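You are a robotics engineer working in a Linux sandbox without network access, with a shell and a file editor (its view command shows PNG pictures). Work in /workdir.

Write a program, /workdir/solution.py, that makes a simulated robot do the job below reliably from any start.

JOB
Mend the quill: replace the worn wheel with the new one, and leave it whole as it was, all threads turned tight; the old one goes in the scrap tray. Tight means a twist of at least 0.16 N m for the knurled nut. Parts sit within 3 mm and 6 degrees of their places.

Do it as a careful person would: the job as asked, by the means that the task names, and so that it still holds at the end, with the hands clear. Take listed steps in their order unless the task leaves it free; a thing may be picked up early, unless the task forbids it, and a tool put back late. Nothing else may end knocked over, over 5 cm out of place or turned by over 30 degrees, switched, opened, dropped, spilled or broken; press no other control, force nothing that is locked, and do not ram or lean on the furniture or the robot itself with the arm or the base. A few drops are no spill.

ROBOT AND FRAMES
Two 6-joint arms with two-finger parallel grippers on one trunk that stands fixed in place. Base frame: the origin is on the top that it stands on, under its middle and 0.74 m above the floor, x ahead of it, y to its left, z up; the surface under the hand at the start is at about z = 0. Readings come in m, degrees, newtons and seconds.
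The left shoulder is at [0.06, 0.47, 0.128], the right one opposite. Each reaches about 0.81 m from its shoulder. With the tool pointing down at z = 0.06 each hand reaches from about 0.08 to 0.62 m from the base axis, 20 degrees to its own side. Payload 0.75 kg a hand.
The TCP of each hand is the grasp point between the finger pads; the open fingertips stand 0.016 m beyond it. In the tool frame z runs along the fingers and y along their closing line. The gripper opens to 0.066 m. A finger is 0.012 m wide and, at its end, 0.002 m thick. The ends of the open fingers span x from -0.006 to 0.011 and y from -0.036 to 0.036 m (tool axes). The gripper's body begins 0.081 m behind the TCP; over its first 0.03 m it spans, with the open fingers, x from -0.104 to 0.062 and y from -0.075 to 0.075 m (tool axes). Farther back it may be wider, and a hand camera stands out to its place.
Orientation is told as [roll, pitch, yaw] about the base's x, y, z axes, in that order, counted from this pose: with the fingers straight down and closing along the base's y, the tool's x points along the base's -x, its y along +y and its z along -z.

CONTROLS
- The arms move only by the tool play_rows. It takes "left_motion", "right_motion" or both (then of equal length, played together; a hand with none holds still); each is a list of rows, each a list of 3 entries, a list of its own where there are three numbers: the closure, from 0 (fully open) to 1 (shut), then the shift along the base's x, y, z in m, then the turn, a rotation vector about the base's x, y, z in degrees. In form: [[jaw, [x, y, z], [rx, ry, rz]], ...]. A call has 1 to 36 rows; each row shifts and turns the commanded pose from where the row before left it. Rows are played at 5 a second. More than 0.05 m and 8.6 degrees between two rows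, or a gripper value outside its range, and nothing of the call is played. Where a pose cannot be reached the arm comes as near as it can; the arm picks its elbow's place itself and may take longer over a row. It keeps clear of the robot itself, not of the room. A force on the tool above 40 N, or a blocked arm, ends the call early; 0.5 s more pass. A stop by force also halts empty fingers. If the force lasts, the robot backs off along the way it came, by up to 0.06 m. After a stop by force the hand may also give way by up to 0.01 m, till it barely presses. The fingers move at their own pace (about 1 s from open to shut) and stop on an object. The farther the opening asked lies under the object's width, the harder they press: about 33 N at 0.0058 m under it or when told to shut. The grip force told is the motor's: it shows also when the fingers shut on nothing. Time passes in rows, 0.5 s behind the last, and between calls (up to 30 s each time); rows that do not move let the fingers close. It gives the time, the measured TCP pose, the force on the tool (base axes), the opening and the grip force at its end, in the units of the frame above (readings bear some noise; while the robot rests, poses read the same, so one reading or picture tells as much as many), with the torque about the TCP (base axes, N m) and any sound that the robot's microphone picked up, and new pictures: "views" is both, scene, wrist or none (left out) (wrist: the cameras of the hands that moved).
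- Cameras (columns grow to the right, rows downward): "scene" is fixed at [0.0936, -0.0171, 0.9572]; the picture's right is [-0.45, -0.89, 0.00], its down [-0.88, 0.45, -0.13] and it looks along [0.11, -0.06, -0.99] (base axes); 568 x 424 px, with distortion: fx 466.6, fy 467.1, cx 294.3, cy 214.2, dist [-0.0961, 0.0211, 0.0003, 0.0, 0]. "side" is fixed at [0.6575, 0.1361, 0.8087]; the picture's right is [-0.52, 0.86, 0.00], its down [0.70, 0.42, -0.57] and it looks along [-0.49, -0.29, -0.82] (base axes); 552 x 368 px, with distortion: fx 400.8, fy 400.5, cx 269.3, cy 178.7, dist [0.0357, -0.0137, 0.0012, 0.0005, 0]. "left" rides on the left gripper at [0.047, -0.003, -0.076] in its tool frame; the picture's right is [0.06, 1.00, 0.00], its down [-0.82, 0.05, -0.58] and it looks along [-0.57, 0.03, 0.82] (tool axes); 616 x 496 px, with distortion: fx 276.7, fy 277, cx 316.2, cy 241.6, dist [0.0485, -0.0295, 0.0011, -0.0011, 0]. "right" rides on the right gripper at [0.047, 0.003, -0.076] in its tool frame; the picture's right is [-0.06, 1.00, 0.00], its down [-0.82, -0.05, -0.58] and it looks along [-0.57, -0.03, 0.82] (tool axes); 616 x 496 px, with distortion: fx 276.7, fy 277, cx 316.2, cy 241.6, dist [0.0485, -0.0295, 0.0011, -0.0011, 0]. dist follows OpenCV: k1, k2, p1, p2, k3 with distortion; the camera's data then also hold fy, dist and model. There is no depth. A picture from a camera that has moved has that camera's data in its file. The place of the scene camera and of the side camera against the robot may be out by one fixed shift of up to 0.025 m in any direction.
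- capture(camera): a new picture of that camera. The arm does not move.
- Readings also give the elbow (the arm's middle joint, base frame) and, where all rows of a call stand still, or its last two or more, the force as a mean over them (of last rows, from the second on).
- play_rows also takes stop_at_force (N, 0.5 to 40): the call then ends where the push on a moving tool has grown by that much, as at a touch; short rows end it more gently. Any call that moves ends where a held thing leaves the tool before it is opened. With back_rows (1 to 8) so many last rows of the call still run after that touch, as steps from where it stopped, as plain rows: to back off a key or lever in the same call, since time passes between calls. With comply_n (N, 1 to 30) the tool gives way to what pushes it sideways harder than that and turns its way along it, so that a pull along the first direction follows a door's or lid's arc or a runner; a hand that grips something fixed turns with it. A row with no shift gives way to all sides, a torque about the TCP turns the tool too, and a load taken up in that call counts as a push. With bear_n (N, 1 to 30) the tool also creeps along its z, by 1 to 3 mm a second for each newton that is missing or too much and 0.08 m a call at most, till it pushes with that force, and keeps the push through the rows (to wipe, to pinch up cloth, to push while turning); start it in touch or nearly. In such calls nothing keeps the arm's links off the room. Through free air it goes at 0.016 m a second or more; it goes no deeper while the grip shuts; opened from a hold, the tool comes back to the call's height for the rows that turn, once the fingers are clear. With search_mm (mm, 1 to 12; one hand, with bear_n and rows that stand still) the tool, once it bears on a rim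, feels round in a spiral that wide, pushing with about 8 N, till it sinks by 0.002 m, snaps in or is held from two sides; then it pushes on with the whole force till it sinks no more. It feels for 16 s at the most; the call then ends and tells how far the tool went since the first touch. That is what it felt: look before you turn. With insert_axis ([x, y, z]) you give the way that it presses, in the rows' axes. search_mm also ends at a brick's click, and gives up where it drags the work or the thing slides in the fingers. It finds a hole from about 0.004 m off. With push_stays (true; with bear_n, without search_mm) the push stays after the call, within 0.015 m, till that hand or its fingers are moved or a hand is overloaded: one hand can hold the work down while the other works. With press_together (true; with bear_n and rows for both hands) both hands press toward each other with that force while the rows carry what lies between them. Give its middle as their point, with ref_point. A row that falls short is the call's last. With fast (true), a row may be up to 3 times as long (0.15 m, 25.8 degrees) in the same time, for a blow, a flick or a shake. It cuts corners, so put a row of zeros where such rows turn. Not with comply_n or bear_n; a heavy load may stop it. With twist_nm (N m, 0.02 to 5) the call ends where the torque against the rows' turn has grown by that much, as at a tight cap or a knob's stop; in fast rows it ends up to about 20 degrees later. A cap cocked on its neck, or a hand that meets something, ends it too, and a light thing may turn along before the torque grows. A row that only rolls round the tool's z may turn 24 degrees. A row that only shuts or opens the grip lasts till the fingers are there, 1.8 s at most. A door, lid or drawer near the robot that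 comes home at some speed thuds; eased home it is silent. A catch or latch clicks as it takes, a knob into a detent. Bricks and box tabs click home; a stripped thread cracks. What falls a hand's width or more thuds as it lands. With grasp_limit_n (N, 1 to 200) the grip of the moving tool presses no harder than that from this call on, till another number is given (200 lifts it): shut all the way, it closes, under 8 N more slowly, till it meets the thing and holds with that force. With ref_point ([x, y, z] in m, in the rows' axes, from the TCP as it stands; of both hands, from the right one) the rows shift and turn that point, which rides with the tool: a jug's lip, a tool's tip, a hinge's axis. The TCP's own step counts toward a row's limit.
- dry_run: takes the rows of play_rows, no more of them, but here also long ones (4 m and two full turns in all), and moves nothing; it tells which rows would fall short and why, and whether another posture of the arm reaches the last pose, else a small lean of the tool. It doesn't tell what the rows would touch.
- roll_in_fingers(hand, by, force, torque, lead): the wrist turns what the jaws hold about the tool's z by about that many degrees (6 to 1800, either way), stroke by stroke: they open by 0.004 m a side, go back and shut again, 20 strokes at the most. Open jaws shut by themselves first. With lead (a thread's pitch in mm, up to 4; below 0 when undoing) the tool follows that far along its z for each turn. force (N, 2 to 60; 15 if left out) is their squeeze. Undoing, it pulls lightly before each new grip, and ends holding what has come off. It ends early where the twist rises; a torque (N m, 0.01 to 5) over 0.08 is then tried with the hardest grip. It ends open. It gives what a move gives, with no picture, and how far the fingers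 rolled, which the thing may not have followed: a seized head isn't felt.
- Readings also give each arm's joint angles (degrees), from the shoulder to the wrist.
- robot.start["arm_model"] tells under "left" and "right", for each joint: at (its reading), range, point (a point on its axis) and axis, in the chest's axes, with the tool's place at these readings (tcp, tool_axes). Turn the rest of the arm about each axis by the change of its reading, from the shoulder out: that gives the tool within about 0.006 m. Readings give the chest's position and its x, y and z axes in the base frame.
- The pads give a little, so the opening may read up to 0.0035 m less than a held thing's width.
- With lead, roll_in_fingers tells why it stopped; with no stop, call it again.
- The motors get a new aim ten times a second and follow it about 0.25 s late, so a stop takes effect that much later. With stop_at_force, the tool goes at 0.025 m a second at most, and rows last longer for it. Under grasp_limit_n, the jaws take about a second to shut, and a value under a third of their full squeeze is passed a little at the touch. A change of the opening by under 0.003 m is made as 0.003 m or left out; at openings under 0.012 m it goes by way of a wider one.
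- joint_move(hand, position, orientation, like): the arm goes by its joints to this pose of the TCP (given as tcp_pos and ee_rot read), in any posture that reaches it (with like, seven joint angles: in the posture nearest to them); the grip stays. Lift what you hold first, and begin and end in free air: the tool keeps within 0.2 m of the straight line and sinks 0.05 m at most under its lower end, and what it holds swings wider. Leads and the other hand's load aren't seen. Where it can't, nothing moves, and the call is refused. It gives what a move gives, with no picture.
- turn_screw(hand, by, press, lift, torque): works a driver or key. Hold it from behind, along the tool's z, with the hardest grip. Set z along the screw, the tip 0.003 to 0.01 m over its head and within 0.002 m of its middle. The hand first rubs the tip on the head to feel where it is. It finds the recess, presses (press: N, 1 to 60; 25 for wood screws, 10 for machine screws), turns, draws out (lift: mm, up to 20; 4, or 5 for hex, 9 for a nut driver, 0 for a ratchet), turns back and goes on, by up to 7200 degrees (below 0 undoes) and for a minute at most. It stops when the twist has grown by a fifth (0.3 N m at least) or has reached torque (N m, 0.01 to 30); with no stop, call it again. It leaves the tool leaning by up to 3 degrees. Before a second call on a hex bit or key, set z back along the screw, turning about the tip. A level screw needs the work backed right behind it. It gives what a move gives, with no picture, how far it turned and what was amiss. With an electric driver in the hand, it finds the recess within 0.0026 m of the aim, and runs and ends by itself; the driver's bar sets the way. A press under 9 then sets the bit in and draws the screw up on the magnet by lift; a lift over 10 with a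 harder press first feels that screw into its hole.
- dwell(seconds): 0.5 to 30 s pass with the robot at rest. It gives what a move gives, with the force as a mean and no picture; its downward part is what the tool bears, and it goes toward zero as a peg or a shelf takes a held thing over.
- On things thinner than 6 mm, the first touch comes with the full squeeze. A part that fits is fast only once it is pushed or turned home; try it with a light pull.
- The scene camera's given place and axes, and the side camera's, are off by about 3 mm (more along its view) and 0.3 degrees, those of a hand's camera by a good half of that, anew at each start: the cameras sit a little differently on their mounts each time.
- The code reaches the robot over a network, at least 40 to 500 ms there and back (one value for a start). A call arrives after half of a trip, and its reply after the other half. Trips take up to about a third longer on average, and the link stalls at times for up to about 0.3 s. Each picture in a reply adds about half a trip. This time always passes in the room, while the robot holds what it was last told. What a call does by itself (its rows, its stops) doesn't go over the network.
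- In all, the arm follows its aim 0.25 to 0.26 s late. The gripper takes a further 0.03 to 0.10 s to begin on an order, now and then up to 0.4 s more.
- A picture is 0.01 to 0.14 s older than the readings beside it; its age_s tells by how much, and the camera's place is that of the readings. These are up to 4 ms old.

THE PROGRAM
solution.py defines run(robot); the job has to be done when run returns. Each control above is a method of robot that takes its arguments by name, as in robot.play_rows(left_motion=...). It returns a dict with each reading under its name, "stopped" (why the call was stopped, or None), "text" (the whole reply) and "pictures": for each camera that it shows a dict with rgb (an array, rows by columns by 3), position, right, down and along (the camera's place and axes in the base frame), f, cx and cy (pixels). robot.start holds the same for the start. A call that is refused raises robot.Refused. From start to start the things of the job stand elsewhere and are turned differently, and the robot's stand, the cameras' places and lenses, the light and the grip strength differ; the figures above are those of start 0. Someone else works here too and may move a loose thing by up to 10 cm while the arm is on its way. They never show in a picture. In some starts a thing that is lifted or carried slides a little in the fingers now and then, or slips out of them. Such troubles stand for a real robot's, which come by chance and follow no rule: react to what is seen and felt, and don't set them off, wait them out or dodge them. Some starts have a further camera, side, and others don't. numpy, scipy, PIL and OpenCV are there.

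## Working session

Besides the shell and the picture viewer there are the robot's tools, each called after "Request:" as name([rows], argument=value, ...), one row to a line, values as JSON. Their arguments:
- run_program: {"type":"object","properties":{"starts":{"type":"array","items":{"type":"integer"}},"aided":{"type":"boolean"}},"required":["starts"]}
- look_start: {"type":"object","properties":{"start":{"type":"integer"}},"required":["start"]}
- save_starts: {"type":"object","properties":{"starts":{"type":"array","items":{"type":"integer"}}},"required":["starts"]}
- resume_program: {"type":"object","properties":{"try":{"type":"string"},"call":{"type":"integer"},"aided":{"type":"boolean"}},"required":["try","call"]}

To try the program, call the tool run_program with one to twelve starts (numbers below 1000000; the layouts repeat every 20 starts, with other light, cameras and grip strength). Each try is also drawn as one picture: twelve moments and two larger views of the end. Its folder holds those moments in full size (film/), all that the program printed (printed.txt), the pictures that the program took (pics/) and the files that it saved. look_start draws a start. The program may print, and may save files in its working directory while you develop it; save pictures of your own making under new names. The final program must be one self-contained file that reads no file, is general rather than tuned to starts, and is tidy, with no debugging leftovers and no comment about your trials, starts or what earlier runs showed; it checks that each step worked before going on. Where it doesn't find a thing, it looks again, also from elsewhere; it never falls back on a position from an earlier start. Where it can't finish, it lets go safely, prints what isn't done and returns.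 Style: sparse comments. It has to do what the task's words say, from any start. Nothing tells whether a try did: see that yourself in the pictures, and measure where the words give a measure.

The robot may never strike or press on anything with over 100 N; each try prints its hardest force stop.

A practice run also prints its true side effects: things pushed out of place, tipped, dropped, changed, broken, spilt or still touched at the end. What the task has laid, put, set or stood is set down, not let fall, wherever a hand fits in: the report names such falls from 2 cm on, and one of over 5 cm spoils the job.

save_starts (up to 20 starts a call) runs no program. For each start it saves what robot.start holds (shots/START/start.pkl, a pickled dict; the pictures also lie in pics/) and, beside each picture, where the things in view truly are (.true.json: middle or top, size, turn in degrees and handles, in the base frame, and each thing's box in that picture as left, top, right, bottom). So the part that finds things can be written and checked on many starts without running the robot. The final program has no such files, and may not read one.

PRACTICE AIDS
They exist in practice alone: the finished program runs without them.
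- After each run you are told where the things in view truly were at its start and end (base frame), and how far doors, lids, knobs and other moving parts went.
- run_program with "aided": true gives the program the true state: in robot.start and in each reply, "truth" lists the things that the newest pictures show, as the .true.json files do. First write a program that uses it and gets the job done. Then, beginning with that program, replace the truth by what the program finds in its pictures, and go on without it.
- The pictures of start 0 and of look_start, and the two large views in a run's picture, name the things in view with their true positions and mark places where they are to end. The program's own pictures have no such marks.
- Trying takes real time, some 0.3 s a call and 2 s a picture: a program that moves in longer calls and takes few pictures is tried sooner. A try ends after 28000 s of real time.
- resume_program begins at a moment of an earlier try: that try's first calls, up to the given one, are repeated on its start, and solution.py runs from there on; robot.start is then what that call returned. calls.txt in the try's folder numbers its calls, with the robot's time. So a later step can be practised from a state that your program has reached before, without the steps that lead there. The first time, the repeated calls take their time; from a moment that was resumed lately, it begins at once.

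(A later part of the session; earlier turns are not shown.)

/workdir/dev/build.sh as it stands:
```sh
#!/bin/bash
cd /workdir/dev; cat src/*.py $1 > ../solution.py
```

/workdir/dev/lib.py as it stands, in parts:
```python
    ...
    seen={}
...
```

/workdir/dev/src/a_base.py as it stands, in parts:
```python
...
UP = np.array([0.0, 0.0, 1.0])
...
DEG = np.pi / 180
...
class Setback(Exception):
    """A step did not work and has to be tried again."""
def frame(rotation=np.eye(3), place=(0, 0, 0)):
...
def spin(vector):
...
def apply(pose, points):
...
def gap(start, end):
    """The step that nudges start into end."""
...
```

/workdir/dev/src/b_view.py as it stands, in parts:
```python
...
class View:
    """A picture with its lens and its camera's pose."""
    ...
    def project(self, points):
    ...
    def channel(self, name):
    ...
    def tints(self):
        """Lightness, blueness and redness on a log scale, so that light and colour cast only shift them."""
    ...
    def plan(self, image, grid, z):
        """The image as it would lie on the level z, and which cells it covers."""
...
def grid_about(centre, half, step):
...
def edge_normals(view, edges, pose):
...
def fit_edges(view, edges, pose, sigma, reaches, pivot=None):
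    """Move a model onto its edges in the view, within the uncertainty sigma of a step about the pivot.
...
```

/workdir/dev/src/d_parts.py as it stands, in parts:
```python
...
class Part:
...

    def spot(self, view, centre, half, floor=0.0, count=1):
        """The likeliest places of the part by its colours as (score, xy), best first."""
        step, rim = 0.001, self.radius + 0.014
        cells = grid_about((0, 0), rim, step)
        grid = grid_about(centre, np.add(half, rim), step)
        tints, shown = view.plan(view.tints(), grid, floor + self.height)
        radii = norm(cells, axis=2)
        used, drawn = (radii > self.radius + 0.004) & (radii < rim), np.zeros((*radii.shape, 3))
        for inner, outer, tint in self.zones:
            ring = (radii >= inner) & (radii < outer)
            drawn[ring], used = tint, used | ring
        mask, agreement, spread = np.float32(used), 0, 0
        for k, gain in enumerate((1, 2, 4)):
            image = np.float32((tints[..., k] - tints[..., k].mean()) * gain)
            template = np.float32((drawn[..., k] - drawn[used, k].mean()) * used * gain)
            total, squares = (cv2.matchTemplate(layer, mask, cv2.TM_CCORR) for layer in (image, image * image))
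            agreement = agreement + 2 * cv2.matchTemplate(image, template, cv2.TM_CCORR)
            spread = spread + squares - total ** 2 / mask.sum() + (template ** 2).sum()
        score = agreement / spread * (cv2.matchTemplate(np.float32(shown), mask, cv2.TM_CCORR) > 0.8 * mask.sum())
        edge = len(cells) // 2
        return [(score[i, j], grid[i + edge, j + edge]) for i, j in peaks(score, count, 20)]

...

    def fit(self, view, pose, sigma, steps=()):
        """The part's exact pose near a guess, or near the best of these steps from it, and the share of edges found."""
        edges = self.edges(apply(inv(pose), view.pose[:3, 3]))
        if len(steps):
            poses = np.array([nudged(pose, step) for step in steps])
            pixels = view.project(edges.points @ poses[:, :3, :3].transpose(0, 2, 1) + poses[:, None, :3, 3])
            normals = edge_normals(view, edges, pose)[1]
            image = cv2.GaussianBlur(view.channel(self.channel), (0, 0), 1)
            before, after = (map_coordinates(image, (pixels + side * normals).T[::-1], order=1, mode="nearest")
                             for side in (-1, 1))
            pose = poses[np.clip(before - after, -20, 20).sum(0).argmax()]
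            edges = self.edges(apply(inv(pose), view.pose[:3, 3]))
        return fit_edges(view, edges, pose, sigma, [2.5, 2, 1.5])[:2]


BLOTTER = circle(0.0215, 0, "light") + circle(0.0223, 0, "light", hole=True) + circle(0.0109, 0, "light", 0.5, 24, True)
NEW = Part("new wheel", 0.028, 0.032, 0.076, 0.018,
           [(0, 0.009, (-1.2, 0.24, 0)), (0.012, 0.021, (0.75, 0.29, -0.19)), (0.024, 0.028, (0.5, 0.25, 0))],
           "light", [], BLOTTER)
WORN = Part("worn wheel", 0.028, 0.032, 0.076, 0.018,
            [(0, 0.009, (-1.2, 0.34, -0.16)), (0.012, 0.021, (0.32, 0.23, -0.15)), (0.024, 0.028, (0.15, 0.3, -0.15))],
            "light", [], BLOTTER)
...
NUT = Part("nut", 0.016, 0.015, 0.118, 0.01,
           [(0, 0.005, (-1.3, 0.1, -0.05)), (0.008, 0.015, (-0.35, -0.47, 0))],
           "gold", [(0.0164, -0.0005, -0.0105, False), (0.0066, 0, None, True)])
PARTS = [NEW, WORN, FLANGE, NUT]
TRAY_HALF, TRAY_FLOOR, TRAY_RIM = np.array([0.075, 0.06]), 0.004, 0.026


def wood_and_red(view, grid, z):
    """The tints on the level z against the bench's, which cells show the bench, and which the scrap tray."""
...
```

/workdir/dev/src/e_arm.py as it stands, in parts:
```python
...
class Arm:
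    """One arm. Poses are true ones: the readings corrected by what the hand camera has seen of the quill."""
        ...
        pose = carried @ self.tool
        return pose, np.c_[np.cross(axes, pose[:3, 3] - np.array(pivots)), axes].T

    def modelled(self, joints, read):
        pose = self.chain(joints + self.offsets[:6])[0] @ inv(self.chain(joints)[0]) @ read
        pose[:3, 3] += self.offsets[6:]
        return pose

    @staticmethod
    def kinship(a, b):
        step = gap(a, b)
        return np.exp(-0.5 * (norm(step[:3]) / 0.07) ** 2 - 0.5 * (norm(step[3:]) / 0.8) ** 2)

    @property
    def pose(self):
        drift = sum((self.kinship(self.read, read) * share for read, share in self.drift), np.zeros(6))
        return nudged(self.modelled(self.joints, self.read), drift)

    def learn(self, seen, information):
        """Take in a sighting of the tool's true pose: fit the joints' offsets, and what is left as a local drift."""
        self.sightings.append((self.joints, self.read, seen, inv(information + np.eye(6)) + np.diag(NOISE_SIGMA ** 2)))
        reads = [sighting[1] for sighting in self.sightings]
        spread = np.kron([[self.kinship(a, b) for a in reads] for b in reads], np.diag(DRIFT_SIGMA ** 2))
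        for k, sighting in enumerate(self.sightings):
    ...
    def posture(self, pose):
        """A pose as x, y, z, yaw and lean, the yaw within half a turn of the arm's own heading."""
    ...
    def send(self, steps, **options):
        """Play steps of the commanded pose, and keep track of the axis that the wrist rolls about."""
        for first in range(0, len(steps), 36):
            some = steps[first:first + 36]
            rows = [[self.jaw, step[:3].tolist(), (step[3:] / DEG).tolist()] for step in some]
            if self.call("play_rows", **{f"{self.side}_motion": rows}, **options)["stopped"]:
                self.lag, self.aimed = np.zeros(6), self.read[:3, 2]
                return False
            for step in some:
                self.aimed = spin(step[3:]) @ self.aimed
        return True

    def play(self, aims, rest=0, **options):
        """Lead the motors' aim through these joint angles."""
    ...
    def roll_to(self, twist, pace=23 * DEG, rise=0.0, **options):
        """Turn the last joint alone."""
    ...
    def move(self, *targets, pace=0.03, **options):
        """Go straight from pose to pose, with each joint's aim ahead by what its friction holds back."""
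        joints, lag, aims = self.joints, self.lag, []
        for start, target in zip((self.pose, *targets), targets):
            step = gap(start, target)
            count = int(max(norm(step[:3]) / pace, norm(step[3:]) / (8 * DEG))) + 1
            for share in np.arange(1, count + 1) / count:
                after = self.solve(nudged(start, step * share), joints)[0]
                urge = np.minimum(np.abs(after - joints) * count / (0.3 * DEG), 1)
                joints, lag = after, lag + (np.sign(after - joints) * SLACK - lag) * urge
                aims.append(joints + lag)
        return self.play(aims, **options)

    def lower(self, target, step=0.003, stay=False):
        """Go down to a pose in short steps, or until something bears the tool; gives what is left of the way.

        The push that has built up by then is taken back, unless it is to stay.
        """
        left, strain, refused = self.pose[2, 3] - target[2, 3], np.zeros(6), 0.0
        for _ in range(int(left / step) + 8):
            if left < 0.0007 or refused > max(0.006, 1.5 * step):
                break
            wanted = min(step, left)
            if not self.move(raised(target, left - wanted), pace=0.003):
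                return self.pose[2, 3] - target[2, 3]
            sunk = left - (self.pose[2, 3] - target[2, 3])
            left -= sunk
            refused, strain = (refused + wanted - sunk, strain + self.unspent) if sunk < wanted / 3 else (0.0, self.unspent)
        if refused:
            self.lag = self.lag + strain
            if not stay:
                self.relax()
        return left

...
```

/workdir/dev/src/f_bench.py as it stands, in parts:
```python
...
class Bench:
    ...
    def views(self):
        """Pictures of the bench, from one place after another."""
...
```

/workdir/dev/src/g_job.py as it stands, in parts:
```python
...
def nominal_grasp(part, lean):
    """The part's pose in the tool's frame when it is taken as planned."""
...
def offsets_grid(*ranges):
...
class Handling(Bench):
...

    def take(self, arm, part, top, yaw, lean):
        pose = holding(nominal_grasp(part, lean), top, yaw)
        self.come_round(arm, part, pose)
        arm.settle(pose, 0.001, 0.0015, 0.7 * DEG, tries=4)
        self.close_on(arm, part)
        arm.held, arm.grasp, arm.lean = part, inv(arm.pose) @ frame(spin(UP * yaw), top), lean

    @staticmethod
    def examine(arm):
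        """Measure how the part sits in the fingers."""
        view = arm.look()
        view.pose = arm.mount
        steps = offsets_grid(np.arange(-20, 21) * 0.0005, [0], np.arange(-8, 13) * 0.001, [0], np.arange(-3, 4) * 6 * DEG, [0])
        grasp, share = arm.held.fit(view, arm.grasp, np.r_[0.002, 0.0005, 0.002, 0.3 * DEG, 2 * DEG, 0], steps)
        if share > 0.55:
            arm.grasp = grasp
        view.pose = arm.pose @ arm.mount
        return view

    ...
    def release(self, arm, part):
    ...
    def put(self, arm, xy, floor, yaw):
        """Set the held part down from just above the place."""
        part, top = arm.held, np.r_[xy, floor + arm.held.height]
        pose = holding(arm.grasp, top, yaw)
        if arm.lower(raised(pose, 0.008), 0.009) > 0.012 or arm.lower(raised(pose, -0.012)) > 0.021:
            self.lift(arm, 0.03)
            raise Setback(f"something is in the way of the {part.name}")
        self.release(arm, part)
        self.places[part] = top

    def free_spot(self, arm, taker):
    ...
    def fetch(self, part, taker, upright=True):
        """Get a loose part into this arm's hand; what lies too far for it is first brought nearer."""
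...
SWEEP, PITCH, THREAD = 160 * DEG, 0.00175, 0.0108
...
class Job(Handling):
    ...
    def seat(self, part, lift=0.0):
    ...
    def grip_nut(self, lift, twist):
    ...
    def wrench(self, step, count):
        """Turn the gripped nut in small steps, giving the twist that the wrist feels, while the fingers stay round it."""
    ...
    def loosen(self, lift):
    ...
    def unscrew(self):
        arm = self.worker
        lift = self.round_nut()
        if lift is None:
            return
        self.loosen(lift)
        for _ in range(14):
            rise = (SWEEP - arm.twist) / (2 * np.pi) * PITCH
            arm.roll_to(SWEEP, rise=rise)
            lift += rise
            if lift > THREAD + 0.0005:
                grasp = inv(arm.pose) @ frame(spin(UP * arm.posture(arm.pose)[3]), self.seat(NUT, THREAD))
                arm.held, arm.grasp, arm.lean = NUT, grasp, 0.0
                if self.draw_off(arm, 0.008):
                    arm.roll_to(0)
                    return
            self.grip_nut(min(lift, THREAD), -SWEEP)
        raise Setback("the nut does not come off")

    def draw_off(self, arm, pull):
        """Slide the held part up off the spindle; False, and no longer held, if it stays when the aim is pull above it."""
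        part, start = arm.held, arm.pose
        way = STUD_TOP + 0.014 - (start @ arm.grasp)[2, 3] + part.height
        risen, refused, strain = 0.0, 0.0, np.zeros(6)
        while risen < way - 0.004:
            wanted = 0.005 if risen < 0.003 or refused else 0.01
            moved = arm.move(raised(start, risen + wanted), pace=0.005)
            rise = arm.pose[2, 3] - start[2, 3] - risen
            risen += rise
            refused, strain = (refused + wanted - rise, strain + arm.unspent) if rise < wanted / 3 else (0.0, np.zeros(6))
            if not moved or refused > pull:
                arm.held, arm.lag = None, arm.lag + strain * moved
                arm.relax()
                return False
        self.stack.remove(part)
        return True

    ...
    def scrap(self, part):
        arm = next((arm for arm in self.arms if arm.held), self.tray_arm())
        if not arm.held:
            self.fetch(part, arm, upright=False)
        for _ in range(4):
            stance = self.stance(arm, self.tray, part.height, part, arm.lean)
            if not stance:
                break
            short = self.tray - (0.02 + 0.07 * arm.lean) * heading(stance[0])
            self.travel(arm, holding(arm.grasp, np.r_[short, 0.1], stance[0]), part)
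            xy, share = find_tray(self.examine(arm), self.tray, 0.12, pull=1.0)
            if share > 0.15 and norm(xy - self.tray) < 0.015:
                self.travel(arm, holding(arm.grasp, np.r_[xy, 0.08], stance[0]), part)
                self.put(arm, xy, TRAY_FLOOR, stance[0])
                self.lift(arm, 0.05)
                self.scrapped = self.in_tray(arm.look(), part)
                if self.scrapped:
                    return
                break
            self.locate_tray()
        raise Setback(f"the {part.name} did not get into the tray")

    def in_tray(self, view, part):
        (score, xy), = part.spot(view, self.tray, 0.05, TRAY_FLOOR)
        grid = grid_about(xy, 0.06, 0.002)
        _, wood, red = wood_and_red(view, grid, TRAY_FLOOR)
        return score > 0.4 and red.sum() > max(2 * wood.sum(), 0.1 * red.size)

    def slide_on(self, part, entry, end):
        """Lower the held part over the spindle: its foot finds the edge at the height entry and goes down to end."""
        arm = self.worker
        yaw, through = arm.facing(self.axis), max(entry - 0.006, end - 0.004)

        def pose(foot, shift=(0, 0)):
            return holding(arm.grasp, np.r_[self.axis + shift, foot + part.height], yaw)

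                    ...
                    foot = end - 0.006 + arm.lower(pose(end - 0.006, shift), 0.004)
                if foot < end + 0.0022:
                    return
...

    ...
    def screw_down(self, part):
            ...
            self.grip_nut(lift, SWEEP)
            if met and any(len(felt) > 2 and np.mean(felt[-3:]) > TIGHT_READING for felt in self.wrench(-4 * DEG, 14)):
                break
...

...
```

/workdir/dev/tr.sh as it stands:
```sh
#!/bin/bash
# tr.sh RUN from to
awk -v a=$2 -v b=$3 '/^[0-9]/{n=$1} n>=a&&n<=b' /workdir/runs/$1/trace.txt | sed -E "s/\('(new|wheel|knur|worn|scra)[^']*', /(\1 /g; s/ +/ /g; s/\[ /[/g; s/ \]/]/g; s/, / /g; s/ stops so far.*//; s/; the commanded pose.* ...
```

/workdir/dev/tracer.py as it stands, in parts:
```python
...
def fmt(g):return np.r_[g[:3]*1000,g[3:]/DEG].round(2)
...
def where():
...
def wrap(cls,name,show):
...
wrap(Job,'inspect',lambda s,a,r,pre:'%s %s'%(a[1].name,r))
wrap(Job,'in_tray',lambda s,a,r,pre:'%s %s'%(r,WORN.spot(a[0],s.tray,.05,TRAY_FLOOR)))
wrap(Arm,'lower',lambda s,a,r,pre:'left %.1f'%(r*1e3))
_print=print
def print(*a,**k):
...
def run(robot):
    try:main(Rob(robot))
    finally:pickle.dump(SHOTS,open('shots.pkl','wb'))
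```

```bash
cd /workdir/dev; python3 - <<'E'
def sub(p,pairs):
    s=open(p).read()
    for a,b in pairs:
        assert s.count(a)==1,(p,a,s.count(a))
        s=s.replace(a,b)
    open(p,'w').write(s)
open('sub.py','w').write('''def sub(p,pairs):
    s=open(p).read()
    for a,b in pairs:
        assert s.count(a)==1,(p,a,s.count(a))
        s=s.replace(a,b)
    open(p,'w').write(s)
def between(p,a,b,new):
    s=open(p).read();i=s.index(a);j=s.index(b,i)
    open(p,'w').write(s[:i]+new+s[j:])
''')
from sub import *
between('src/d_parts.py','    def fit(self','\n\nBLOTTER =','''    def fit(self, view, pose, sigma, steps):
        """The part's exact pose near the best of these steps from a guess, and the share of its edges found."""
        edges = self.edges(apply(inv(pose), view.pose[:3, 3]))
        poses = np.tile(pose, (len(steps), 1, 1))
        poses[:, :3, :3], poses[:, :3, 3] = spin(steps[:, 3:]) @ pose[:3, :3], pose[:3, 3] + steps[:, :3]
        pixels = view.project(edges.points @ poses[:, :3, :3].transpose(0, 2, 1) + poses[:, None, :3, 3])
        normals = edge_normals(view, edges, pose)[1]
        image = cv2.GaussianBlur(view.channel(self.channel), (0, 0), 1)
        before, after = (map_coordinates(image, (pixels + side * normals).T[::-1], order=1, mode="nearest") for side in (-1, 1))
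        scores, fits = np.clip(before - after, -20, 20).sum(0), []
        while len(fits) < 4 and not (fits and fits[-1][1] > 0.75):
            best = scores.argmax()
            edges = self.edges(apply(inv(poses[best]), view.pose[:3, 3]))
            fits.append(fit_edges(view, edges, poses[best], sigma, [2.5, 2, 1.5])[:2])
            scores[np.abs(pixels - pixels[best]).max((1, 2)) < 4] = -np.inf
        return max(fits, key=lambda fit: fit[1])
''')
sub('src/d_parts.py',[("def spot(self, view, centre, half, floor=0.0, count=1):","def spot(self, view, centre, half, in_tray=False, count=1):"),
("view.plan(view.tints(), grid, floor + self.height)","view.plan(view.tints(), grid, TRAY_FLOOR * in_tray + self.height)"),
("np.zeros((*radii.shape, 3))\n","np.tile(TRAY_TINTS * in_tray, (*radii.shape, 1))\n"),
("TRAY_HALF, TRAY_FLOOR, TRAY_RIM = np.array([0.075, 0.06]), 0.004, 0.026","TRAY_HALF, TRAY_FLOOR, TRAY_RIM = np.array([0.075, 0.06]), 0.004, 0.026\nTRAY_TINTS = np.array([-0.35, -0.12, 0.66])")])
sub('src/e_arm.py',[("""                self.lag, self.aimed = np.zeros(6), self.read[:3, 2]
                return False""","""                if "torque" not in self.reply["stopped"]:
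                    self.lag, self.aimed = np.zeros(6), self.read[:3, 2]
                return False"""),
("""        return self.play(aims, **options)
""","""        far = np.abs(joints - self.joints).max() > 5 * DEG
        arrived = self.play(aims, **options)
        if arrived and far:
            self.lag = lag
        return arrived
"""),
("""            if left < 0.0007 or refused > max(0.006, 1.5 * step):
                break
""","""            if left < 0.0007 or refused > max(0.006, 1.5 * step):
                break
"""),
("""if sunk < wanted / 3 else (0.0, self.unspent)
""","""if sunk < wanted / 3 else (0.0, self.unspent)
            if self.force[2] > 16:
                refused = np.inf
"""),
("""        if refused:
            self.lag = self.lag + strain""","""        if refused:
            self.lag = self.lag + strain"""),
])
sub('src/g_job.py',[("""        arm.held, arm.grasp, arm.lean = part, inv(arm.pose) @ frame(spin(UP * yaw), top), lean
""","""        self.hold(arm, part, top, lean)
"""),
("""    def take(self, arm""","""    @staticmethod
    def hold(arm, part, top, lean):
        \"\"\"Note that the part is held; the fingers have squared it up in their closing direction.\"\"\"
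        x, _, z = apply(inv(arm.pose), top)
        arm.held, arm.lean = part, lean
        arm.grasp = frame(nominal_grasp(part, arm.posture(arm.pose)[4])[:3, :3], [x, 0, z])

    def take(self, arm"""),
("""                grasp = inv(arm.pose) @ frame(spin(UP * arm.posture(arm.pose)[3]), self.seat(NUT, THREAD))
                arm.held, arm.grasp, arm.lean = NUT, grasp, 0.0
""","""                self.hold(arm, NUT, self.seat(NUT, THREAD), 0.0)
"""),
("np.r_[0.002, 0.0005, 0.002, 0.3 * DEG","np.r_[0.002, 0.0007, 0.002, 0.3 * DEG"),
("if foot < end + 0.0022:","if foot < (entry + end) / 2 and foot < end + 0.006:"),
("self.wrench(-4 * DEG, 14)","self.wrench(-3 * DEG, 14)"),
])
between('src/g_job.py','    def in_tray','    def slide_on','''    def in_tray(self, view, part):
        (score, xy), = part.spot(view, self.tray, 0.07, in_tray=True)
        _, wood, red = wood_and_red(view, grid_about(xy, 0.045, 0.002), TRAY_FLOOR)
        return score > 0.55 and red.sum() > max(wood.sum(), 0.1 * red.size)

''')
sub('src/g_job.py',[("""        if not arm.held:
            self.fetch(part, arm, upright=False)
""","""        if not arm.held:
            self.scrapped = self.in_tray(next(self.views()), part)
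            if self.scrapped:
                return
            self.fetch(part, arm, upright=False)
""")])
sub('tracer.py',[("WORN.spot(a[0],s.tray,.05,TRAY_FLOOR)","WORN.spot(a[0],s.tray,.07,True)"),
("_print=print","""wrap(Bench,'travel',lambda s,a,r,pre:'miss %s'%fmt(gap(a[1],a[0].pose)))
MOVES=[]
_play=Arm.play
def _p(self,aims,*a,**k):
    q0,l0=self.joints.copy(),self.lag.copy();r=_play(self,aims,*a,**k)
    if r and len(aims)>1:MOVES.append(dict(side=self.side,q0=q0,l0=l0,aims=np.array(aims),q1=self.joints.copy(),held=self.held and self.held.name,tag=where(),off=self.offsets.copy()))
    return r
Arm.play=_p
_print=print"""),
("finally:pickle.dump(SHOTS,open('shots.pkl','wb'))","finally:pickle.dump(SHOTS,open('shots.pkl','wb'));pickle.dump(MOVES,open('moves.pkl','wb'))")])
E
./build.sh tracer.py; cat > t3.py <<'E'
from lib import *
for r in('013_start0','013_start2','013_start19'):
  S=pickle.load(open(f'/workdir/runs/{r}/shots.pkl','rb'))
  for s in S:
    v=View(s['pic'])
    if s['held']:
        v.pose=s['mount'];part=next(p for p in PARTS if p.name==s['held']);g=s['grasp'].copy();g[1,3]=0
        steps = offsets_grid(np.arange(-20, 21) * 0.0005, [0], np.arange(-8, 13) * 0.001, [0], np.arange(-3, 4) * 6 * DEG, [0])
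        t=time.time();G,sh=part.fit(v,g,np.r_[0.002, 0.0007, 0.002, 0.3 * DEG, 2 * DEG, 0], steps)
        print(r,s['n'],part.name,round(sh,2),(gap(g,G)*np.r_[[1e3]*3,[1/DEG]*3]).round(1),round(time.time()-t,2))
    elif s['tag']=='scrap.look' or 'look' in s['tag'] and 170<s['n']<195 and 'pick' not in s['tag']:
        v.pose=s['cam'];c=[t for t in s['truth'] if t['name']=='scrap tray'][0]['centre'][:2]
        print(r,s['tag'],WORN.spot(v,c,.07,True))
E
python3 t3.py
```

```text
Traceback (most recent call last):
  File "/workdir/dev/t3.py", line 6, in <module>
    if s['held']:
       ~^^^^^^^^
KeyError: 'held'
```

```bash
cd /workdir/dev; sed -i "s/if s\['held'\]:/if s.get('held'):/" t3.py; python3 t3.py
```

```text
013_start0 86 nut 0.89 [-1.1 -0.2 -1.8  0.2  0.7 -0. ] 0.08
013_start0 123 flange 0.93 [ 0.8 -0.2 -0.6  0.3  0.1 -0. ] 0.07
013_start0 160 worn wheel 0.86 [ 0.8 -0.1 -0.7  0.  -0.2 -0. ] 0.08
013_start0 200 new wheel 0.9 [ 0.2 -0.1 -0.9  0.3 -0.3 -0. ] 0.07
013_start0 257 new wheel 0.86 [-0.4 -0.2  2.6  0.2  0.7 -0. ] 0.07
013_start0 288 new wheel 0.86 [-0.1 -0.2  2.6  0.  -0.7  0. ] 0.07
013_start0 318 new wheel 0.87 [-0.2 -0.2  2.5  0.1 -0.1 -0. ] 0.07
013_start0 341 new wheel 0.86 [-0.2 -0.2  2.5  0.1 -0.  -0. ] 0.07
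013_start0 365 new wheel 0.86 [-0.2 -0.2  2.3  0.2  0.1 -0. ] 0.07
013_start0 378 new wheel 0.86 [-0.2 -0.2  2.2  0.2  0.2 -0. ] 0.07
013_start0 422 flange 0.86 [-0.1 -0.1 -0.   0.  -1.   0. ] 0.06
013_start0 464 nut 0.76 [ 0.6 -0.1 -0.4 -0.  -0.3 -0. ] 0.04
013_start2 97 nut 0.86 [-0.9  0.3 -0.6 -0.   0.3  0. ] 0.04
013_start2 127 flange 0.97 [ 0.7  0.2  0.1 -0.1  0.1  0. ] 0.06
013_start2 178 worn wheel 0.87 [ 0.3 -0.2 -1.2  0.1  0.  -0. ] 0.07
013_start2 212 new wheel 0.88 [-0.5  0.2 -1.3 -0.1 -0.   0. ] 0.07
013_start2 239 new wheel 0.86 [ 0.2  0.1 -1.1 -0.  -0.3  0. ] 0.07
013_start2 283 flange 0.87 [-0.2  0.2 -0.4 -0.1 -0.6  0. ] 0.06
013_start2 323 nut 0.74 [0.2 0.2 3.5 0.  1.1 0. ] 0.06
013_start19 99 nut 0.86 [-0.6 -0.4 -8.   0.  -0.7  0. ] 0.04
013_start19 131 flange 0.99 [ 0.8 -0.3 -0.   0.  -0.6  0. ] 0.06
013_start19 169 worn wheel 0.83 [ 0.9 -0.3 -0.6  0.   0.   0. ] 0.07
013_start19 202 new wheel 0.85 [-0.3 -0.3 -0.7 -0.  -0.1  0. ] 0.07
013_start19 207 new wheel 0.87 [-0.  -0.3 -0.  -0.  -0.1  0. ] 0.06
013_start19 238 new wheel 0.88 [ 0.8 -0.2 -1.  -0.  -0.3  0. ] 0.07
013_start19 286 flange 0.9 [-0.2 -0.3  0.3  0.1 -1.6  0. ] 0.06
013_start19 327 nut 0.8 [ 0.5 -0.4 -1.3  0.1 -0.3  0. ] 0.05
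```

```bash
cd /workdir; dev/tr.sh 013_start19 76 113 | grep -v '^ stance' | cut -c1-170
```

```text
76 t115 r remove.unscrew.roll_to tcp [0.2 -0.7 148.1] yaw 224 tilt [0.1 -0.2] F [-7.7 -16.2 -11.5] Tz -0.03 op 0.0309 31.8 
77 t116 r remove.unscrew.grip_nut.relax tcp [0.3 -0.7 148.1] yaw 224 tilt [0.2 -0.2] F [-4.8 -9.9 -7.2] Tz -0.06 op 0.0309 31.2 
78 t117 r remove.unscrew.grip_nut.grip tcp [-0.5 -0.3 148.4] yaw 225 tilt [0.1 -0.2] F [-4.2 -9.5 -4.2] Tz -0.01 op 0.0439 0.1 
79 t121 r remove.unscrew.grip_nut.roll_to tcp [-0.8 0.5 147.3] yaw -95 tilt [0.3 -0.2] F [7.1 12.2 3.9] Tz -0.03 op 0.0439 0.0 
80 t121 r unscrew.grip_nut.close_on.relax tcp [-1.5 -0.2 147.6] yaw -95 tilt [0.2 -0.4] F [-5.6 -10.5 -5.] Tz -0.05 op 0.0439 0.0 
81 t123 r unscrew.grip_nut.close_on.grip tcp [-0.4 -0.7 148.3] yaw -95 tilt [0.4 -0.5] F [-4.8 -14.3 -3.9] Tz 0.02 op 0.0309 32.0 
82 t126 r remove.unscrew.roll_to tcp [-0.4 -0.3 150.8] yaw 224 tilt [0.3 -0.3] F [0.8 -0.9 -1.9] Tz 0.0 op 0.0309 32.2 
83 t127 r remove.unscrew.grip_nut.relax tcp [-0.4 -0.3 150.8] yaw 225 tilt [0.3 -0.3] F [1.1 1. 0.4] Tz -0.03 op 0.0309 31.6 
84 t128 r remove.unscrew.grip_nut.grip tcp [-1.6 -0.2 150.] yaw 225 tilt [0.2 -0.5] F [4.3 6.7 2.5] Tz 0.03 op 0.0442 0.0 
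85 t132 r remove.unscrew.grip_nut.roll_to tcp [-1.9 -0.1 149.] yaw -95 tilt [0.3 -0.4] F [-1. -2. -1.4] Tz -0.03 op 0.0442 0.0 
86 t133 r remove.unscrew.grip_nut.settle tcp [-0.3 2. 154.7] yaw -95 tilt [0.4 0.4] F [-6.4 -11.2 -5.1] Tz -0.01 op 0.0442 0.1 
87 t134 r remove.unscrew.grip_nut.settle tcp [2. 1.1 150.3] yaw -95 tilt [0.2 0.5] F [1.9 4.8 1.6] Tz 0.0 op 0.0442 0.1 
88 t135 r remove.unscrew.grip_nut.settle tcp [0.6 0.1 154.6] yaw -95 tilt [0. 0.3] F [-3.5 -8.1 -3.5] Tz 0.01 op 0.0442 0.1 
89 t136 r remove.unscrew.grip_nut.settle tcp [-0.1 -0.4 146.5] yaw -95 tilt [-0.2 -0.1] F [6.9 11.5 3.4] Tz -0.02 op 0.0442 0.0 
90 t137 r remove.unscrew.grip_nut.settle tcp [0.5 0.6 149.7] yaw -94 tilt [-0.1 0.3] F [-5. -10.5 -6.6] Tz -0.05 op 0.0442 0.1 
91 t138 r unscrew.grip_nut.close_on.relax tcp [0.2 0.5 149.9] yaw -94 tilt [-0.2 0.3] F [-4.7 -10.1 -5.2] Tz -0.03 op 0.0442 0.0 
92 t139 r unscrew.grip_nut.close_on.grip tcp [0.2 0.2 150.1] yaw -94 tilt [-0.1 0.2] F [1.1 2.3 0.3] Tz 0.01 op 0.0309 32.4 
93 t142 r remove.unscrew.roll_to tcp [0.3 0.2 157.1] yaw 224 tilt [-0.2 0.9] F [-0.5 -2.8 -0.2] Tz -0.01 op 0.0309 31.7 
94 t143 r remove.unscrew.draw_off.move tcp [0.4 -0.2 158.9] yaw 224 tilt [-0.4 0.4] foot [0.1 -0.7 130.6] ax [0.1 0.5] F [-9.3 -17.5 -6.4] Tz 0.03 op 0.0309 32.0 
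95 t144 r remove.unscrew.draw_off.move tcp [-0. -0.2 161.6] yaw 224 tilt [-0.4 0.4] foot [-0.4 -0.7 133.3] ax [0.2 0.6] F [2.6 5.2 -2.2] Tz 0.04 op 0.0309 31.7 
96 t146 r remove.unscrew.draw_off.move tcp [-0.2 0.1 176.1] yaw 224 tilt [-0.2 1.1] foot [-0.5 -0. 147.7] ax [-0. -0.1] F [4.3 9.5 0.7] Tz 0.01 op 0.0309 31.8 
97 t148 r remove.unscrew.roll_to tcp [-0.5 2.9 170.9] yaw 65 tilt [-0.7 1.5] foot [-0.8 4.3 142.6] ax [1.2 -2.3] F [10. 19.5 5.3] Tz 0.01 op 0.0309 31.5 
98 t150 r remove.put_aside.travel.move tcp [-114. -118.8 81.6] yaw 99 tilt [0.1 0.] foot [-114.3 -118.3 53.3] ax [0.7 -0.4] F [4.7 10.8 -2.3] Tz -0.08 op 0.0306 32.6 
99 t151 r remove.put_aside.examine.look tcp [-114.3 -119.8 81.6] yaw 99 tilt [0.3 0.2] foot [-114.5 -119.2 53.3] ax [0.6 -0.6] F [5.6 10.6 -1.4] Tz -0.07 op 0.0306 31.6 
 truth [(new [0.432 0.016 0.016] 0) (wheel [0.315 0.0 0.113] 0) (knur [0.202 -0.116 0.069] 0) (worn [0.315 0.0 0.092] 0) (scra [0.273 -0.288 0.013] 0)]
 fit nut moved [-0.61 -0.5 -7.97 0.04 -0.7 0.] share 0.86
 notice new wheel False [0.431 0.013 0.032]
100 t153 r put_aside.put.lower.move tcp [-115.4 -115.9 78.5] yaw 100 tilt [1.1 -0.1] foot [-115.1 -114.6 58.2] ax [-0.1 -1.] F [-1.6 -9.2 -0.7] Tz -0.03 op 0.0306 32.0 
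101 t154 r put_aside.put.lower.move tcp [-115.4 -118.2 68.1] yaw 99 tilt [1.1 -1.3] foot [-115.1 -117.3 47.8] ax [-0.2 0.2] F [-1.9 -2.3 1.] Tz -0.04 op 0.0306 31.8 
102 t156 r put_aside.put.lower.move tcp [-114.2 -118.9 58.6] yaw 99 tilt [1. -1.4] foot [-113.9 -118. 38.3] ax [-0. 0.4] F [-1. 2. 4.3] Tz 0.02 op 0.0306 31.7 
103 t157 r put_aside.put.lower.move tcp [-114.3 -119.3 48.3] yaw 99 tilt [1. -1.4] foot [-114. -118.4 28.] ax [-0. 0.3] F [0.8 1.1 4.2] Tz 0.06 op 0.0306 32.3 
104 t158 r put_aside.put.lower.move tcp [-114.9 -119.2 37.9] yaw 99 tilt [0.9 -1.5] foot [-114.6 -118.4 17.5] ax [0.1 0.5] F [1.1 -1.4 4.] Tz 0.07 op 0.0306 32.0 
105 t160 r put_aside.put.lower.move tcp [-115.6 -118.6 27.1] yaw 100 tilt [0.8 -1.3] foot [-115.4 -117.6 6.7] ax [0.1 0.3] F [0.1 1.7 3.8] Tz 0.03 op 0.0306 31.5 
 lower left -1.3
106 t161 r put_aside.put.lower.move tcp [-114.7 -117.4 23.] yaw 99 tilt [0.8 -1.] foot [-114.5 -116.4 2.6] ax [0.2 -0.1] F [-1.4 -2.4 2.9] Tz 0.03 op 0.0306 32.1 
107 t162 r put_aside.put.lower.move tcp [-114. -115.9 20.8] yaw 99 tilt [0.9 -0.8] foot [-113.7 -114.8 0.5] ax [0.1 -0.3] F [0.9 2.1 7.9] Tz 0.06 op 0.0306 32.0 
108 t163 r put_aside.put.lower.move tcp [-114. -116. 20.6] yaw 99 tilt [0.8 -0.6] foot [-113.7 -114.9 0.3] ax [0.1 -0.5] F [2.7 6.2 15.3] Tz 0.01 op 0.0306 31.6 
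109 t164 r put_aside.put.lower.move tcp [-114.1 -115.9 20.4] yaw 99 tilt [1.6 -0.7] foot [-113.6 -114.8 0.1] ax [-0.6 -0.3] F [1.8 1.4 15.] Tz -0.03 op 0.0309 31.9 
110 t165 r put_aside.put.lower.move tcp [-114.1 -116. 20.3] yaw 99 tilt [1.1 -0.5] foot [-113.7 -114.8 -0.] ax [-0.2 -0.5] F [0.8 1.1 16.9] Tz 0.0 op 0.0309 31.6 
111 t166 r put_aside.put.lower.relax tcp [-114. -116. 20.5] yaw 99 tilt [1.1 -0.4] foot [-113.6 -114.8 0.2] ax [-0.2 -0.6] F [4.1 8.1 2.5] Tz 0.0 op 0.0306 32.3 
 lower left 12.0
112 t167 r put_aside.put.release.grip tcp [-114.1 -116.5 19.9] yaw 99 tilt [1.1 -0.4] F [2.5 6.8 -0.4] Tz 0.02 op 0.0439 0.0 
113 t168 r put.release.lift.move tcp [-114.8 -115.8 50.4] yaw 99 tilt [1. -0.4] F [-0.1 0.8 -6.6] Tz 0.01 op 0.0439 0.0 
=== checkpoint remove_fla_113 call 113
```

```bash
cd /workdir/dev; grep -h '^23[56] ' ../runs/013_start0/trace.txt | cut -c150-; python3 - <<'E'
from sub import *
between('src/g_job.py','        self.loosen(lift)','    def draw_off','''        self.loosen(lift)
        for _ in range(14):
            self.hold(arm, NUT, self.seat(NUT, min(lift, THREAD)), 0.0)
            rise = (SWEEP - arm.twist) / (2 * np.pi) * PITCH
            arm.roll_to(SWEEP, rise=rise)
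            lift += rise
            if lift > THREAD + 0.0005 and self.draw_off(arm, 0.008):
                return
            arm.held = None
            self.grip_nut(min(lift, THREAD), -SWEEP)
        raise Setback("the nut does not come off")

''')
sub('src/g_job.py',[("""        self.release(arm, part)
        arm.roll_to(0)
""","""        self.release(arm, part)
""")])
E
./build.sh tracer.py
```

```text
ow 7 (right hand): the held thing left the tool; the commanded pose is now the measured one stops so far=1, the hardest at 48 N
far=1, the hardest at 48 N
```

Request:
run_program(starts=[1,3,6,9,10,11,12,13,14,15,17,18], aided=true)

```text
start 1: the program ran to its end; ended at 610 s after 396 calls; force stops 0; side effects: none; picture: runs/014_start1/film.png
truly, at the start (base frame, m): new wheel middle [0.397, 0.139, 0.016], turned 11.0 degrees; wheel flange middle [0.265, 0.1, 0.113], turned -90.0 degrees; knurled nut middle [0.265, 0.1, 0.126], turned -90.0 degrees; worn wheel middle [0.265, 0.1, 0.092], turned -90.0 degrees; scrap tray top [0.337, -0.171, 0.004], turned -100.0 degrees; scrap tray middle [0.337, -0.171, 0.013], turned -100.0 degrees; leaflet middle [0.59, 0.011, 0.133], turned -97.0 degrees
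truly, at the end (base frame, m): new wheel middle [0.265, 0.1, 0.092], turned -46.0 degrees; wheel flange middle [0.265, 0.1, 0.113], turned -88.0 degrees; knurled nut middle [0.265, 0.1, 0.126], turned 135.0 degrees; worn wheel middle [0.341, -0.173, 0.02], turned -113.0 degrees; scrap tray top [0.337, -0.171, 0.004], turned -100.0 degrees; dust mask middle [0.62, 0.59, 0.032], turned -65.0 degrees; tape measure middle [0.64, -0.37, 0.033], turned -120.0 degrees; scrap tray middle [0.337, -0.171, 0.013], turned -100.0 degrees
The quill is mended and the worn wheel is in the scrap tray.

start 3: the program ran to its end; ended at 701 s after 427 calls; force stops 0; side effects: none; picture: runs/014_start3/film.png
truly, at the start (base frame, m): new wheel middle [0.381, 0.127, 0.016], turned -167.0 degrees; wheel flange middle [0.265, 0.05, 0.113], turned -90.0 degrees; knurled nut middle [0.265, 0.05, 0.126], turned -90.0 degrees; worn wheel middle [0.265, 0.05, 0.092], turned -90.0 degrees; scrap tray top [0.3, -0.25, 0.004], turned -105.0 degrees; scrap tray middle [0.3, -0.25, 0.013], turned -105.0 degrees; leaflet middle [0.567, 0.132, 0.133], turned -83.0 degrees
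truly, at the end (base frame, m): new wheel middle [0.265, 0.05, 0.092], turned 126.0 degrees; wheel flange middle [0.265, 0.05, 0.113], turned -82.0 degrees; knurled nut middle [0.265, 0.05, 0.126], turned 117.0 degrees; worn wheel middle [0.304, -0.252, 0.02], turned -118.0 degrees; scrap tray top [0.301, -0.25, 0.004], turned -105.0 degrees; dust mask middle [0.62, 0.54, 0.032], turned -65.0 degrees; tape measure middle [0.64, -0.42, 0.033], turned -120.0 degrees; scrap tray middle [0.301, -0.25, 0.013], turned -105.0 degrees; leaflet middle [0.567, 0.132, 0.133], turned -83.0 degrees
The quill is mended and the worn wheel is in the scrap tray.

start 6: the program ran to its end; ended at 311 s after 187 calls; force stops 0; side effects: none; picture: runs/014_start6/film.png
truly, at the start (base frame, m): new wheel middle [0.35, 0.365, 0.016], turned -67.0 degrees; wheel flange middle [0.315, 0.1, 0.113], turned -90.0 degrees; knurled nut middle [0.315, 0.1, 0.126], turned -90.0 degrees; worn wheel middle [0.315, 0.1, 0.092], turned -90.0 degrees; scrap tray top [0.385, -0.113, 0.004], turned -80.0 degrees; leaflet middle [0.631, 0.055, 0.133], turned -91.0 degrees
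truly, at the end (base frame, m): new wheel middle [0.35, 0.365, 0.016], turned -67.0 degrees; wheel flange middle [0.163, 0.042, 0.005], turned -100.0 degrees; knurled nut middle [0.163, 0.152, 0.008], turned 118.0 degrees; worn wheel middle [0.315, 0.1, 0.092], turned -89.0 degrees; scrap tray top [0.385, -0.113, 0.004], turned -80.0 degrees; dust mask middle [0.67, 0.59, 0.032], turned -65.0 degrees; tape measure middle [0.69, -0.37, 0.033], turned -120.0 degrees
Stopped: the worn wheel was not found
Not done: putting it in the scrap tray, fitting the new wheel, fitting the flange, fitting the nut, tightening the nut

start 9: the program ran to its end; ended at 627 s after 442 calls; force stops 0; side effects: none; picture: runs/014_start9/film.png
truly, at the start (base frame, m): new wheel middle [0.291, 0.24, 0.016], turned -19.0 degrees; wheel flange middle [0.265, 0.0, 0.113], turned -90.0 degrees; knurled nut middle [0.265, 0.0, 0.126], turned -90.0 degrees; worn wheel middle [0.265, 0.0, 0.092], turned -90.0 degrees; scrap tray top [0.268, -0.289, 0.004], turned -78.0 degrees; leaflet middle [0.533, -0.136, 0.133], turned -94.0 degrees; scrap tray middle [0.268, -0.289, 0.013], turned -78.0 degrees
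truly, at the end (base frame, m): new wheel middle [0.265, 0.0, 0.092], turned -41.0 degrees; wheel flange middle [0.265, 0.0, 0.113], turned -92.0 degrees; knurled nut middle [0.265, 0.0, 0.126], turned 138.0 degrees; worn wheel middle [0.265, -0.294, 0.02], turned -120.0 degrees; scrap tray top [0.269, -0.289, 0.004], turned -78.0 degrees; dust mask middle [0.62, 0.49, 0.032], turned -65.0 degrees; tape measure middle [0.64, -0.47, 0.033], turned -120.0 degrees; scrap tray middle [0.269, -0.289, 0.013], turned -78.0 degrees; leaflet middle [0.533, -0.136, 0.133], turned -94.0 degrees
Trying again: the fingers missed the nut
The quill is mended and the worn wheel is in the scrap tray.

start 10: the program ran to its end; ended at 549 s after 403 calls; force stops 0; side effects: none; picture: runs/014_start10/film.png
truly, at the start (base frame, m): new wheel middle [0.248, 0.239, 0.016], turned 79.0 degrees; wheel flange middle [0.265, 0.1, 0.113], turned -90.0 degrees; knurled nut middle [0.265, 0.1, 0.126], turned -90.0 degrees; worn wheel middle [0.265, 0.1, 0.092], turned -90.0 degrees; scrap tray top [0.163, -0.08, 0.004], turned -71.0 degrees; dust mask middle [0.62, 0.59, 0.032], turned -65.0 degrees; leaflet middle [0.509, 0.166, 0.133], turned -86.0 degrees
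truly, at the end (base frame, m): new wheel middle [0.265, 0.1, 0.092], turned -51.0 degrees; wheel flange middle [0.265, 0.1, 0.113], turned -91.0 degrees; knurled nut middle [0.265, 0.1, 0.126], turned 119.0 degrees; worn wheel middle [0.165, -0.08, 0.02], turned -86.0 degrees; scrap tray top [0.165, -0.075, 0.004], turned -71.0 degrees; dust mask middle [0.62, 0.59, 0.032], turned -65.0 degrees; tape measure middle [0.64, -0.37, 0.033], turned -120.0 degrees; leaflet middle [0.509, 0.166, 0.133], turned -86.0 degrees; torch middle [0.63, -0.78, 0.022], turned -78.0 degrees
The quill is mended and the worn wheel is in the scrap tray.

start 11: the program ran to its end; ended at 558 s after 372 calls; force stops 0; side effects: none; picture: runs/014_start11/film.png
truly, at the start (base frame, m): new wheel middle [0.256, 0.315, 0.016], turned -75.0 degrees; wheel flange middle [0.215, 0.1, 0.113], turned -90.0 degrees; knurled nut middle [0.215, 0.1, 0.126], turned -90.0 degrees; worn wheel middle [0.215, 0.1, 0.092], turned -90.0 degrees; scrap tray top [0.268, -0.073, 0.004], turned -59.0 degrees; tape measure middle [0.59, -0.37, 0.033], turned -120.0 degrees
truly, at the end (base frame, m): new wheel middle [0.215, 0.1, 0.092], turned -104.0 degrees; wheel flange middle [0.215, 0.1, 0.113], turned -89.0 degrees; knurled nut middle [0.215, 0.1, 0.126], turned 134.0 degrees; worn wheel middle [0.269, -0.072, 0.02], turned -104.0 degrees; scrap tray top [0.269, -0.072, 0.004], turned -59.0 degrees; dust mask middle [0.57, 0.59, 0.032], turned -65.0 degrees; tape measure middle [0.59, -0.37, 0.033], turned -120.0 degrees; torch middle [0.58, -0.78, 0.022], turned -78.0 degrees
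The quill is mended and the worn wheel is in the scrap tray.

start 12: the program ran to its end; ended at 1537 s after 942 calls; force stops 0; side effects: none; picture: runs/014_start12/film.png
truly, at the start (base frame, m): new wheel middle [0.299, 0.181, 0.016], turned -28.0 degrees; wheel flange middle [0.315, 0.05, 0.113], turned -90.0 degrees; knurled nut middle [0.315, 0.05, 0.126], turned -90.0 degrees; worn wheel middle [0.315, 0.05, 0.092], turned -90.0 degrees; scrap tray top [0.232, -0.16, 0.004], turned -65.0 degrees; scrap tray middle [0.232, -0.16, 0.013], turned -65.0 degrees; leaflet middle [0.567, 0.15, 0.133], turned -73.0 degrees
truly, at the end (base frame, m): new wheel middle [0.315, 0.05, 0.092], turned -157.0 degrees; wheel flange middle [0.315, 0.05, 0.113], turned -128.0 degrees; knurled nut middle [0.26, -0.03, 0.008], turned -116.0 degrees; worn wheel middle [0.234, -0.16, 0.02], turned -92.0 degrees; scrap tray top [0.233, -0.158, 0.004], turned -65.0 degrees; tape measure middle [0.69, -0.42, 0.033], turned -120.0 degrees; leaflet middle [0.567, 0.15, 0.133], turned -73.0 degrees; scrap tray middle [0.233, -0.158, 0.013], turned -65.0 degrees
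Trying again: the flange slipped out of the fingers
Trying again: the fingers missed the flange
Trying again: the nut slipped out of the fingers
Trying again: the nut could not be picked up
Trying again: the nut could not be picked up
Trying again: the nut could not be picked up
Trying again: the nut could not be picked up
Trying again: the nut could not be picked up
Trying again: the nut could not be picked up
Trying again: the nut could not be picked up
Trying again: the nut could not be picked up
Trying again: the nut could not be picked up
Stopped: too many setbacks
Not done: fitting the nut, tightening the nut

start 13: the program ran to its end; ended at 578 s after 379 calls; force stops 0; side effects: none; picture: runs/014_start13/film.png
truly, at the start (base frame, m): new wheel middle [0.246, 0.337, 0.016], turned 151.0 degrees; wheel flange middle [0.265, 0.05, 0.113], turned -90.0 degrees; knurled nut middle [0.265, 0.05, 0.126], turned -90.0 degrees; worn wheel middle [0.265, 0.05, 0.092], turned -90.0 degrees; scrap tray top [0.208, -0.172, 0.004], turned -55.0 degrees; scrap tray middle [0.208, -0.172, 0.013], turned -55.0 degrees; leaflet middle [0.539, 0.069, 0.133], turned -109.0 degrees
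truly, at the end (base frame, m): new wheel middle [0.265, 0.05, 0.092], turned 122.0 degrees; wheel flange middle [0.265, 0.05, 0.113], turned -89.0 degrees; knurled nut middle [0.265, 0.05, 0.126], turned 123.0 degrees; worn wheel middle [0.211, -0.173, 0.02], turned -96.0 degrees; scrap tray top [0.209, -0.17, 0.004], turned -55.0 degrees; dust mask middle [0.62, 0.54, 0.032], turned -65.0 degrees; tape measure middle [0.64, -0.42, 0.033], turned -120.0 degrees; scrap tray middle [0.209, -0.17, 0.013], turned -55.0 degrees
The quill is mended and the worn wheel is in the scrap tray.

start 14: the program ran to its end; ended at 612 s after 408 calls; force stops 0; side effects: none; picture: runs/014_start14/film.png
truly, at the start (base frame, m): new wheel middle [0.297, 0.291, 0.016], turned -51.0 degrees; wheel flange middle [0.265, 0.1, 0.113], turned -90.0 degrees; knurled nut middle [0.265, 0.1, 0.126], turned -90.0 degrees; worn wheel middle [0.265, 0.1, 0.092], turned -90.0 degrees; scrap tray top [0.401, -0.159, 0.004], turned -66.0 degrees; scrap tray middle [0.401, -0.159, 0.013], turned -66.0 degrees; leaflet middle [0.557, 0.215, 0.133], turned -78.0 degrees
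truly, at the end (base frame, m): new wheel middle [0.265, 0.1, 0.092], turned -75.0 degrees; wheel flange middle [0.265, 0.1, 0.113], turned -84.0 degrees; knurled nut middle [0.265, 0.1, 0.126], turned 136.0 degrees; worn wheel middle [0.402, -0.161, 0.02], turned -114.0 degrees; scrap tray top [0.403, -0.158, 0.004], turned -65.0 degrees; dust mask middle [0.62, 0.59, 0.032], turned -65.0 degrees; leaflet middle [0.557, 0.215, 0.133], turned -78.0 degrees; tape measure middle [0.64, -0.37, 0.033], turned -120.0 degrees; scrap tray middle [0.403, -0.158, 0.013], turned -65.0 degrees
The quill is mended and the worn wheel is in the scrap tray.

start 15: the program ran to its end; ended at 607 s after 435 calls; force stops 0; side effects: none; picture: runs/014_start15/film.png
truly, at the start (base frame, m): new wheel middle [0.301, 0.252, 0.016], turned 101.0 degrees; wheel flange middle [0.315, 0.05, 0.113], turned -90.0 degrees; knurled nut middle [0.315, 0.05, 0.126], turned -90.0 degrees; worn wheel middle [0.315, 0.05, 0.092], turned -90.0 degrees; scrap tray top [0.264, -0.22, 0.004], turned -58.0 degrees; scrap tray middle [0.264, -0.22, 0.013], turned -58.0 degrees; leaflet middle [0.604, 0.154, 0.133], turned -104.0 degrees
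truly, at the end (base frame, m): new wheel middle [0.315, 0.05, 0.092], turned 85.0 degrees; wheel flange middle [0.315, 0.05, 0.113], turned -87.0 degrees; knurled nut middle [0.315, 0.05, 0.126], turned 142.0 degrees; worn wheel middle [0.265, -0.222, 0.02], turned -102.0 degrees; scrap tray top [0.265, -0.219, 0.004], turned -58.0 degrees; dust mask middle [0.67, 0.54, 0.032], turned -65.0 degrees; tape measure middle [0.69, -0.42, 0.033], turned -120.0 degrees; scrap tray middle [0.265, -0.219, 0.013], turned -58.0 degrees; leaflet middle [0.604, 0.154, 0.133], turned -104.0 degrees
Trying again: the fingers missed the nut
The quill is mended and the worn wheel is in the scrap tray.

start 17: the program ran to its end; ended at 361 s after 194 calls; force stops 0; side effects: none; picture: runs/014_start17/film.png
truly, at the start (base frame, m): new wheel middle [0.407, 0.365, 0.016], turned -35.0 degrees; wheel flange middle [0.315, 0.1, 0.113], turned -90.0 degrees; knurled nut middle [0.315, 0.1, 0.126], turned -90.0 degrees; worn wheel middle [0.315, 0.1, 0.092], turned -90.0 degrees; scrap tray top [0.256, -0.169, 0.004], turned -101.0 degrees; scrap tray middle [0.256, -0.169, 0.013], turned -101.0 degrees; leaflet middle [0.616, 0.068, 0.133], turned -76.0 degrees
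truly, at the end (base frame, m): new wheel middle [0.407, 0.365, 0.016], turned -35.0 degrees; wheel flange middle [0.377, 0.248, 0.005], turned 2.0 degrees; knurled nut middle [0.169, 0.037, 0.008], turned 123.0 degrees; worn wheel middle [0.315, 0.1, 0.092], turned -89.0 degrees; scrap tray top [0.256, -0.169, 0.004], turned -101.0 degrees; dust mask middle [0.67, 0.59, 0.032], turned -65.0 degrees; tape measure middle [0.69, -0.37, 0.033], turned -120.0 degrees; scrap tray middle [0.256, -0.169, 0.013], turned -101.0 degrees
Stopped: the worn wheel was not found
Not done: putting it in the scrap tray, fitting the new wheel, fitting the flange, fitting the nut, tightening the nut

start 18: the program ran to its end; ended at 684 s after 448 calls; force stops 0; side effects: none; picture: runs/014_start18/film.png
truly, at the start (base frame, m): new wheel middle [0.367, 0.088, 0.016], turned -54.0 degrees; wheel flange middle [0.265, 0.1, 0.113], turned -90.0 degrees; knurled nut middle [0.265, 0.1, 0.126], turned -90.0 degrees; worn wheel middle [0.265, 0.1, 0.092], turned -90.0 degrees; scrap tray top [0.16, -0.055, 0.004], turned -104.0 degrees; leaflet middle [0.524, 0.13, 0.133], turned -91.0 degrees; scrap tray middle [0.16, -0.055, 0.013], turned -104.0 degrees
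truly, at the end (base frame, m): new wheel middle [0.265, 0.1, 0.092], turned -92.0 degrees; wheel flange middle [0.265, 0.1, 0.113], turned 12.0 degrees; knurled nut middle [0.265, 0.1, 0.126], turned 135.0 degrees; worn wheel middle [0.157, -0.058, 0.02], turned -84.0 degrees; scrap tray top [0.16, -0.054, 0.004], turned -104.0 degrees; dust mask middle [0.62, 0.59, 0.032], turned -65.0 degrees; tape measure middle [0.64, -0.37, 0.033], turned -120.0 degrees; leaflet middle [0.528, 0.13, 0.133], turned -90.0 degrees
Trying again: the new wheel slipped out of the fingers
The quill is mended and the worn wheel is in the scrap tray.
```

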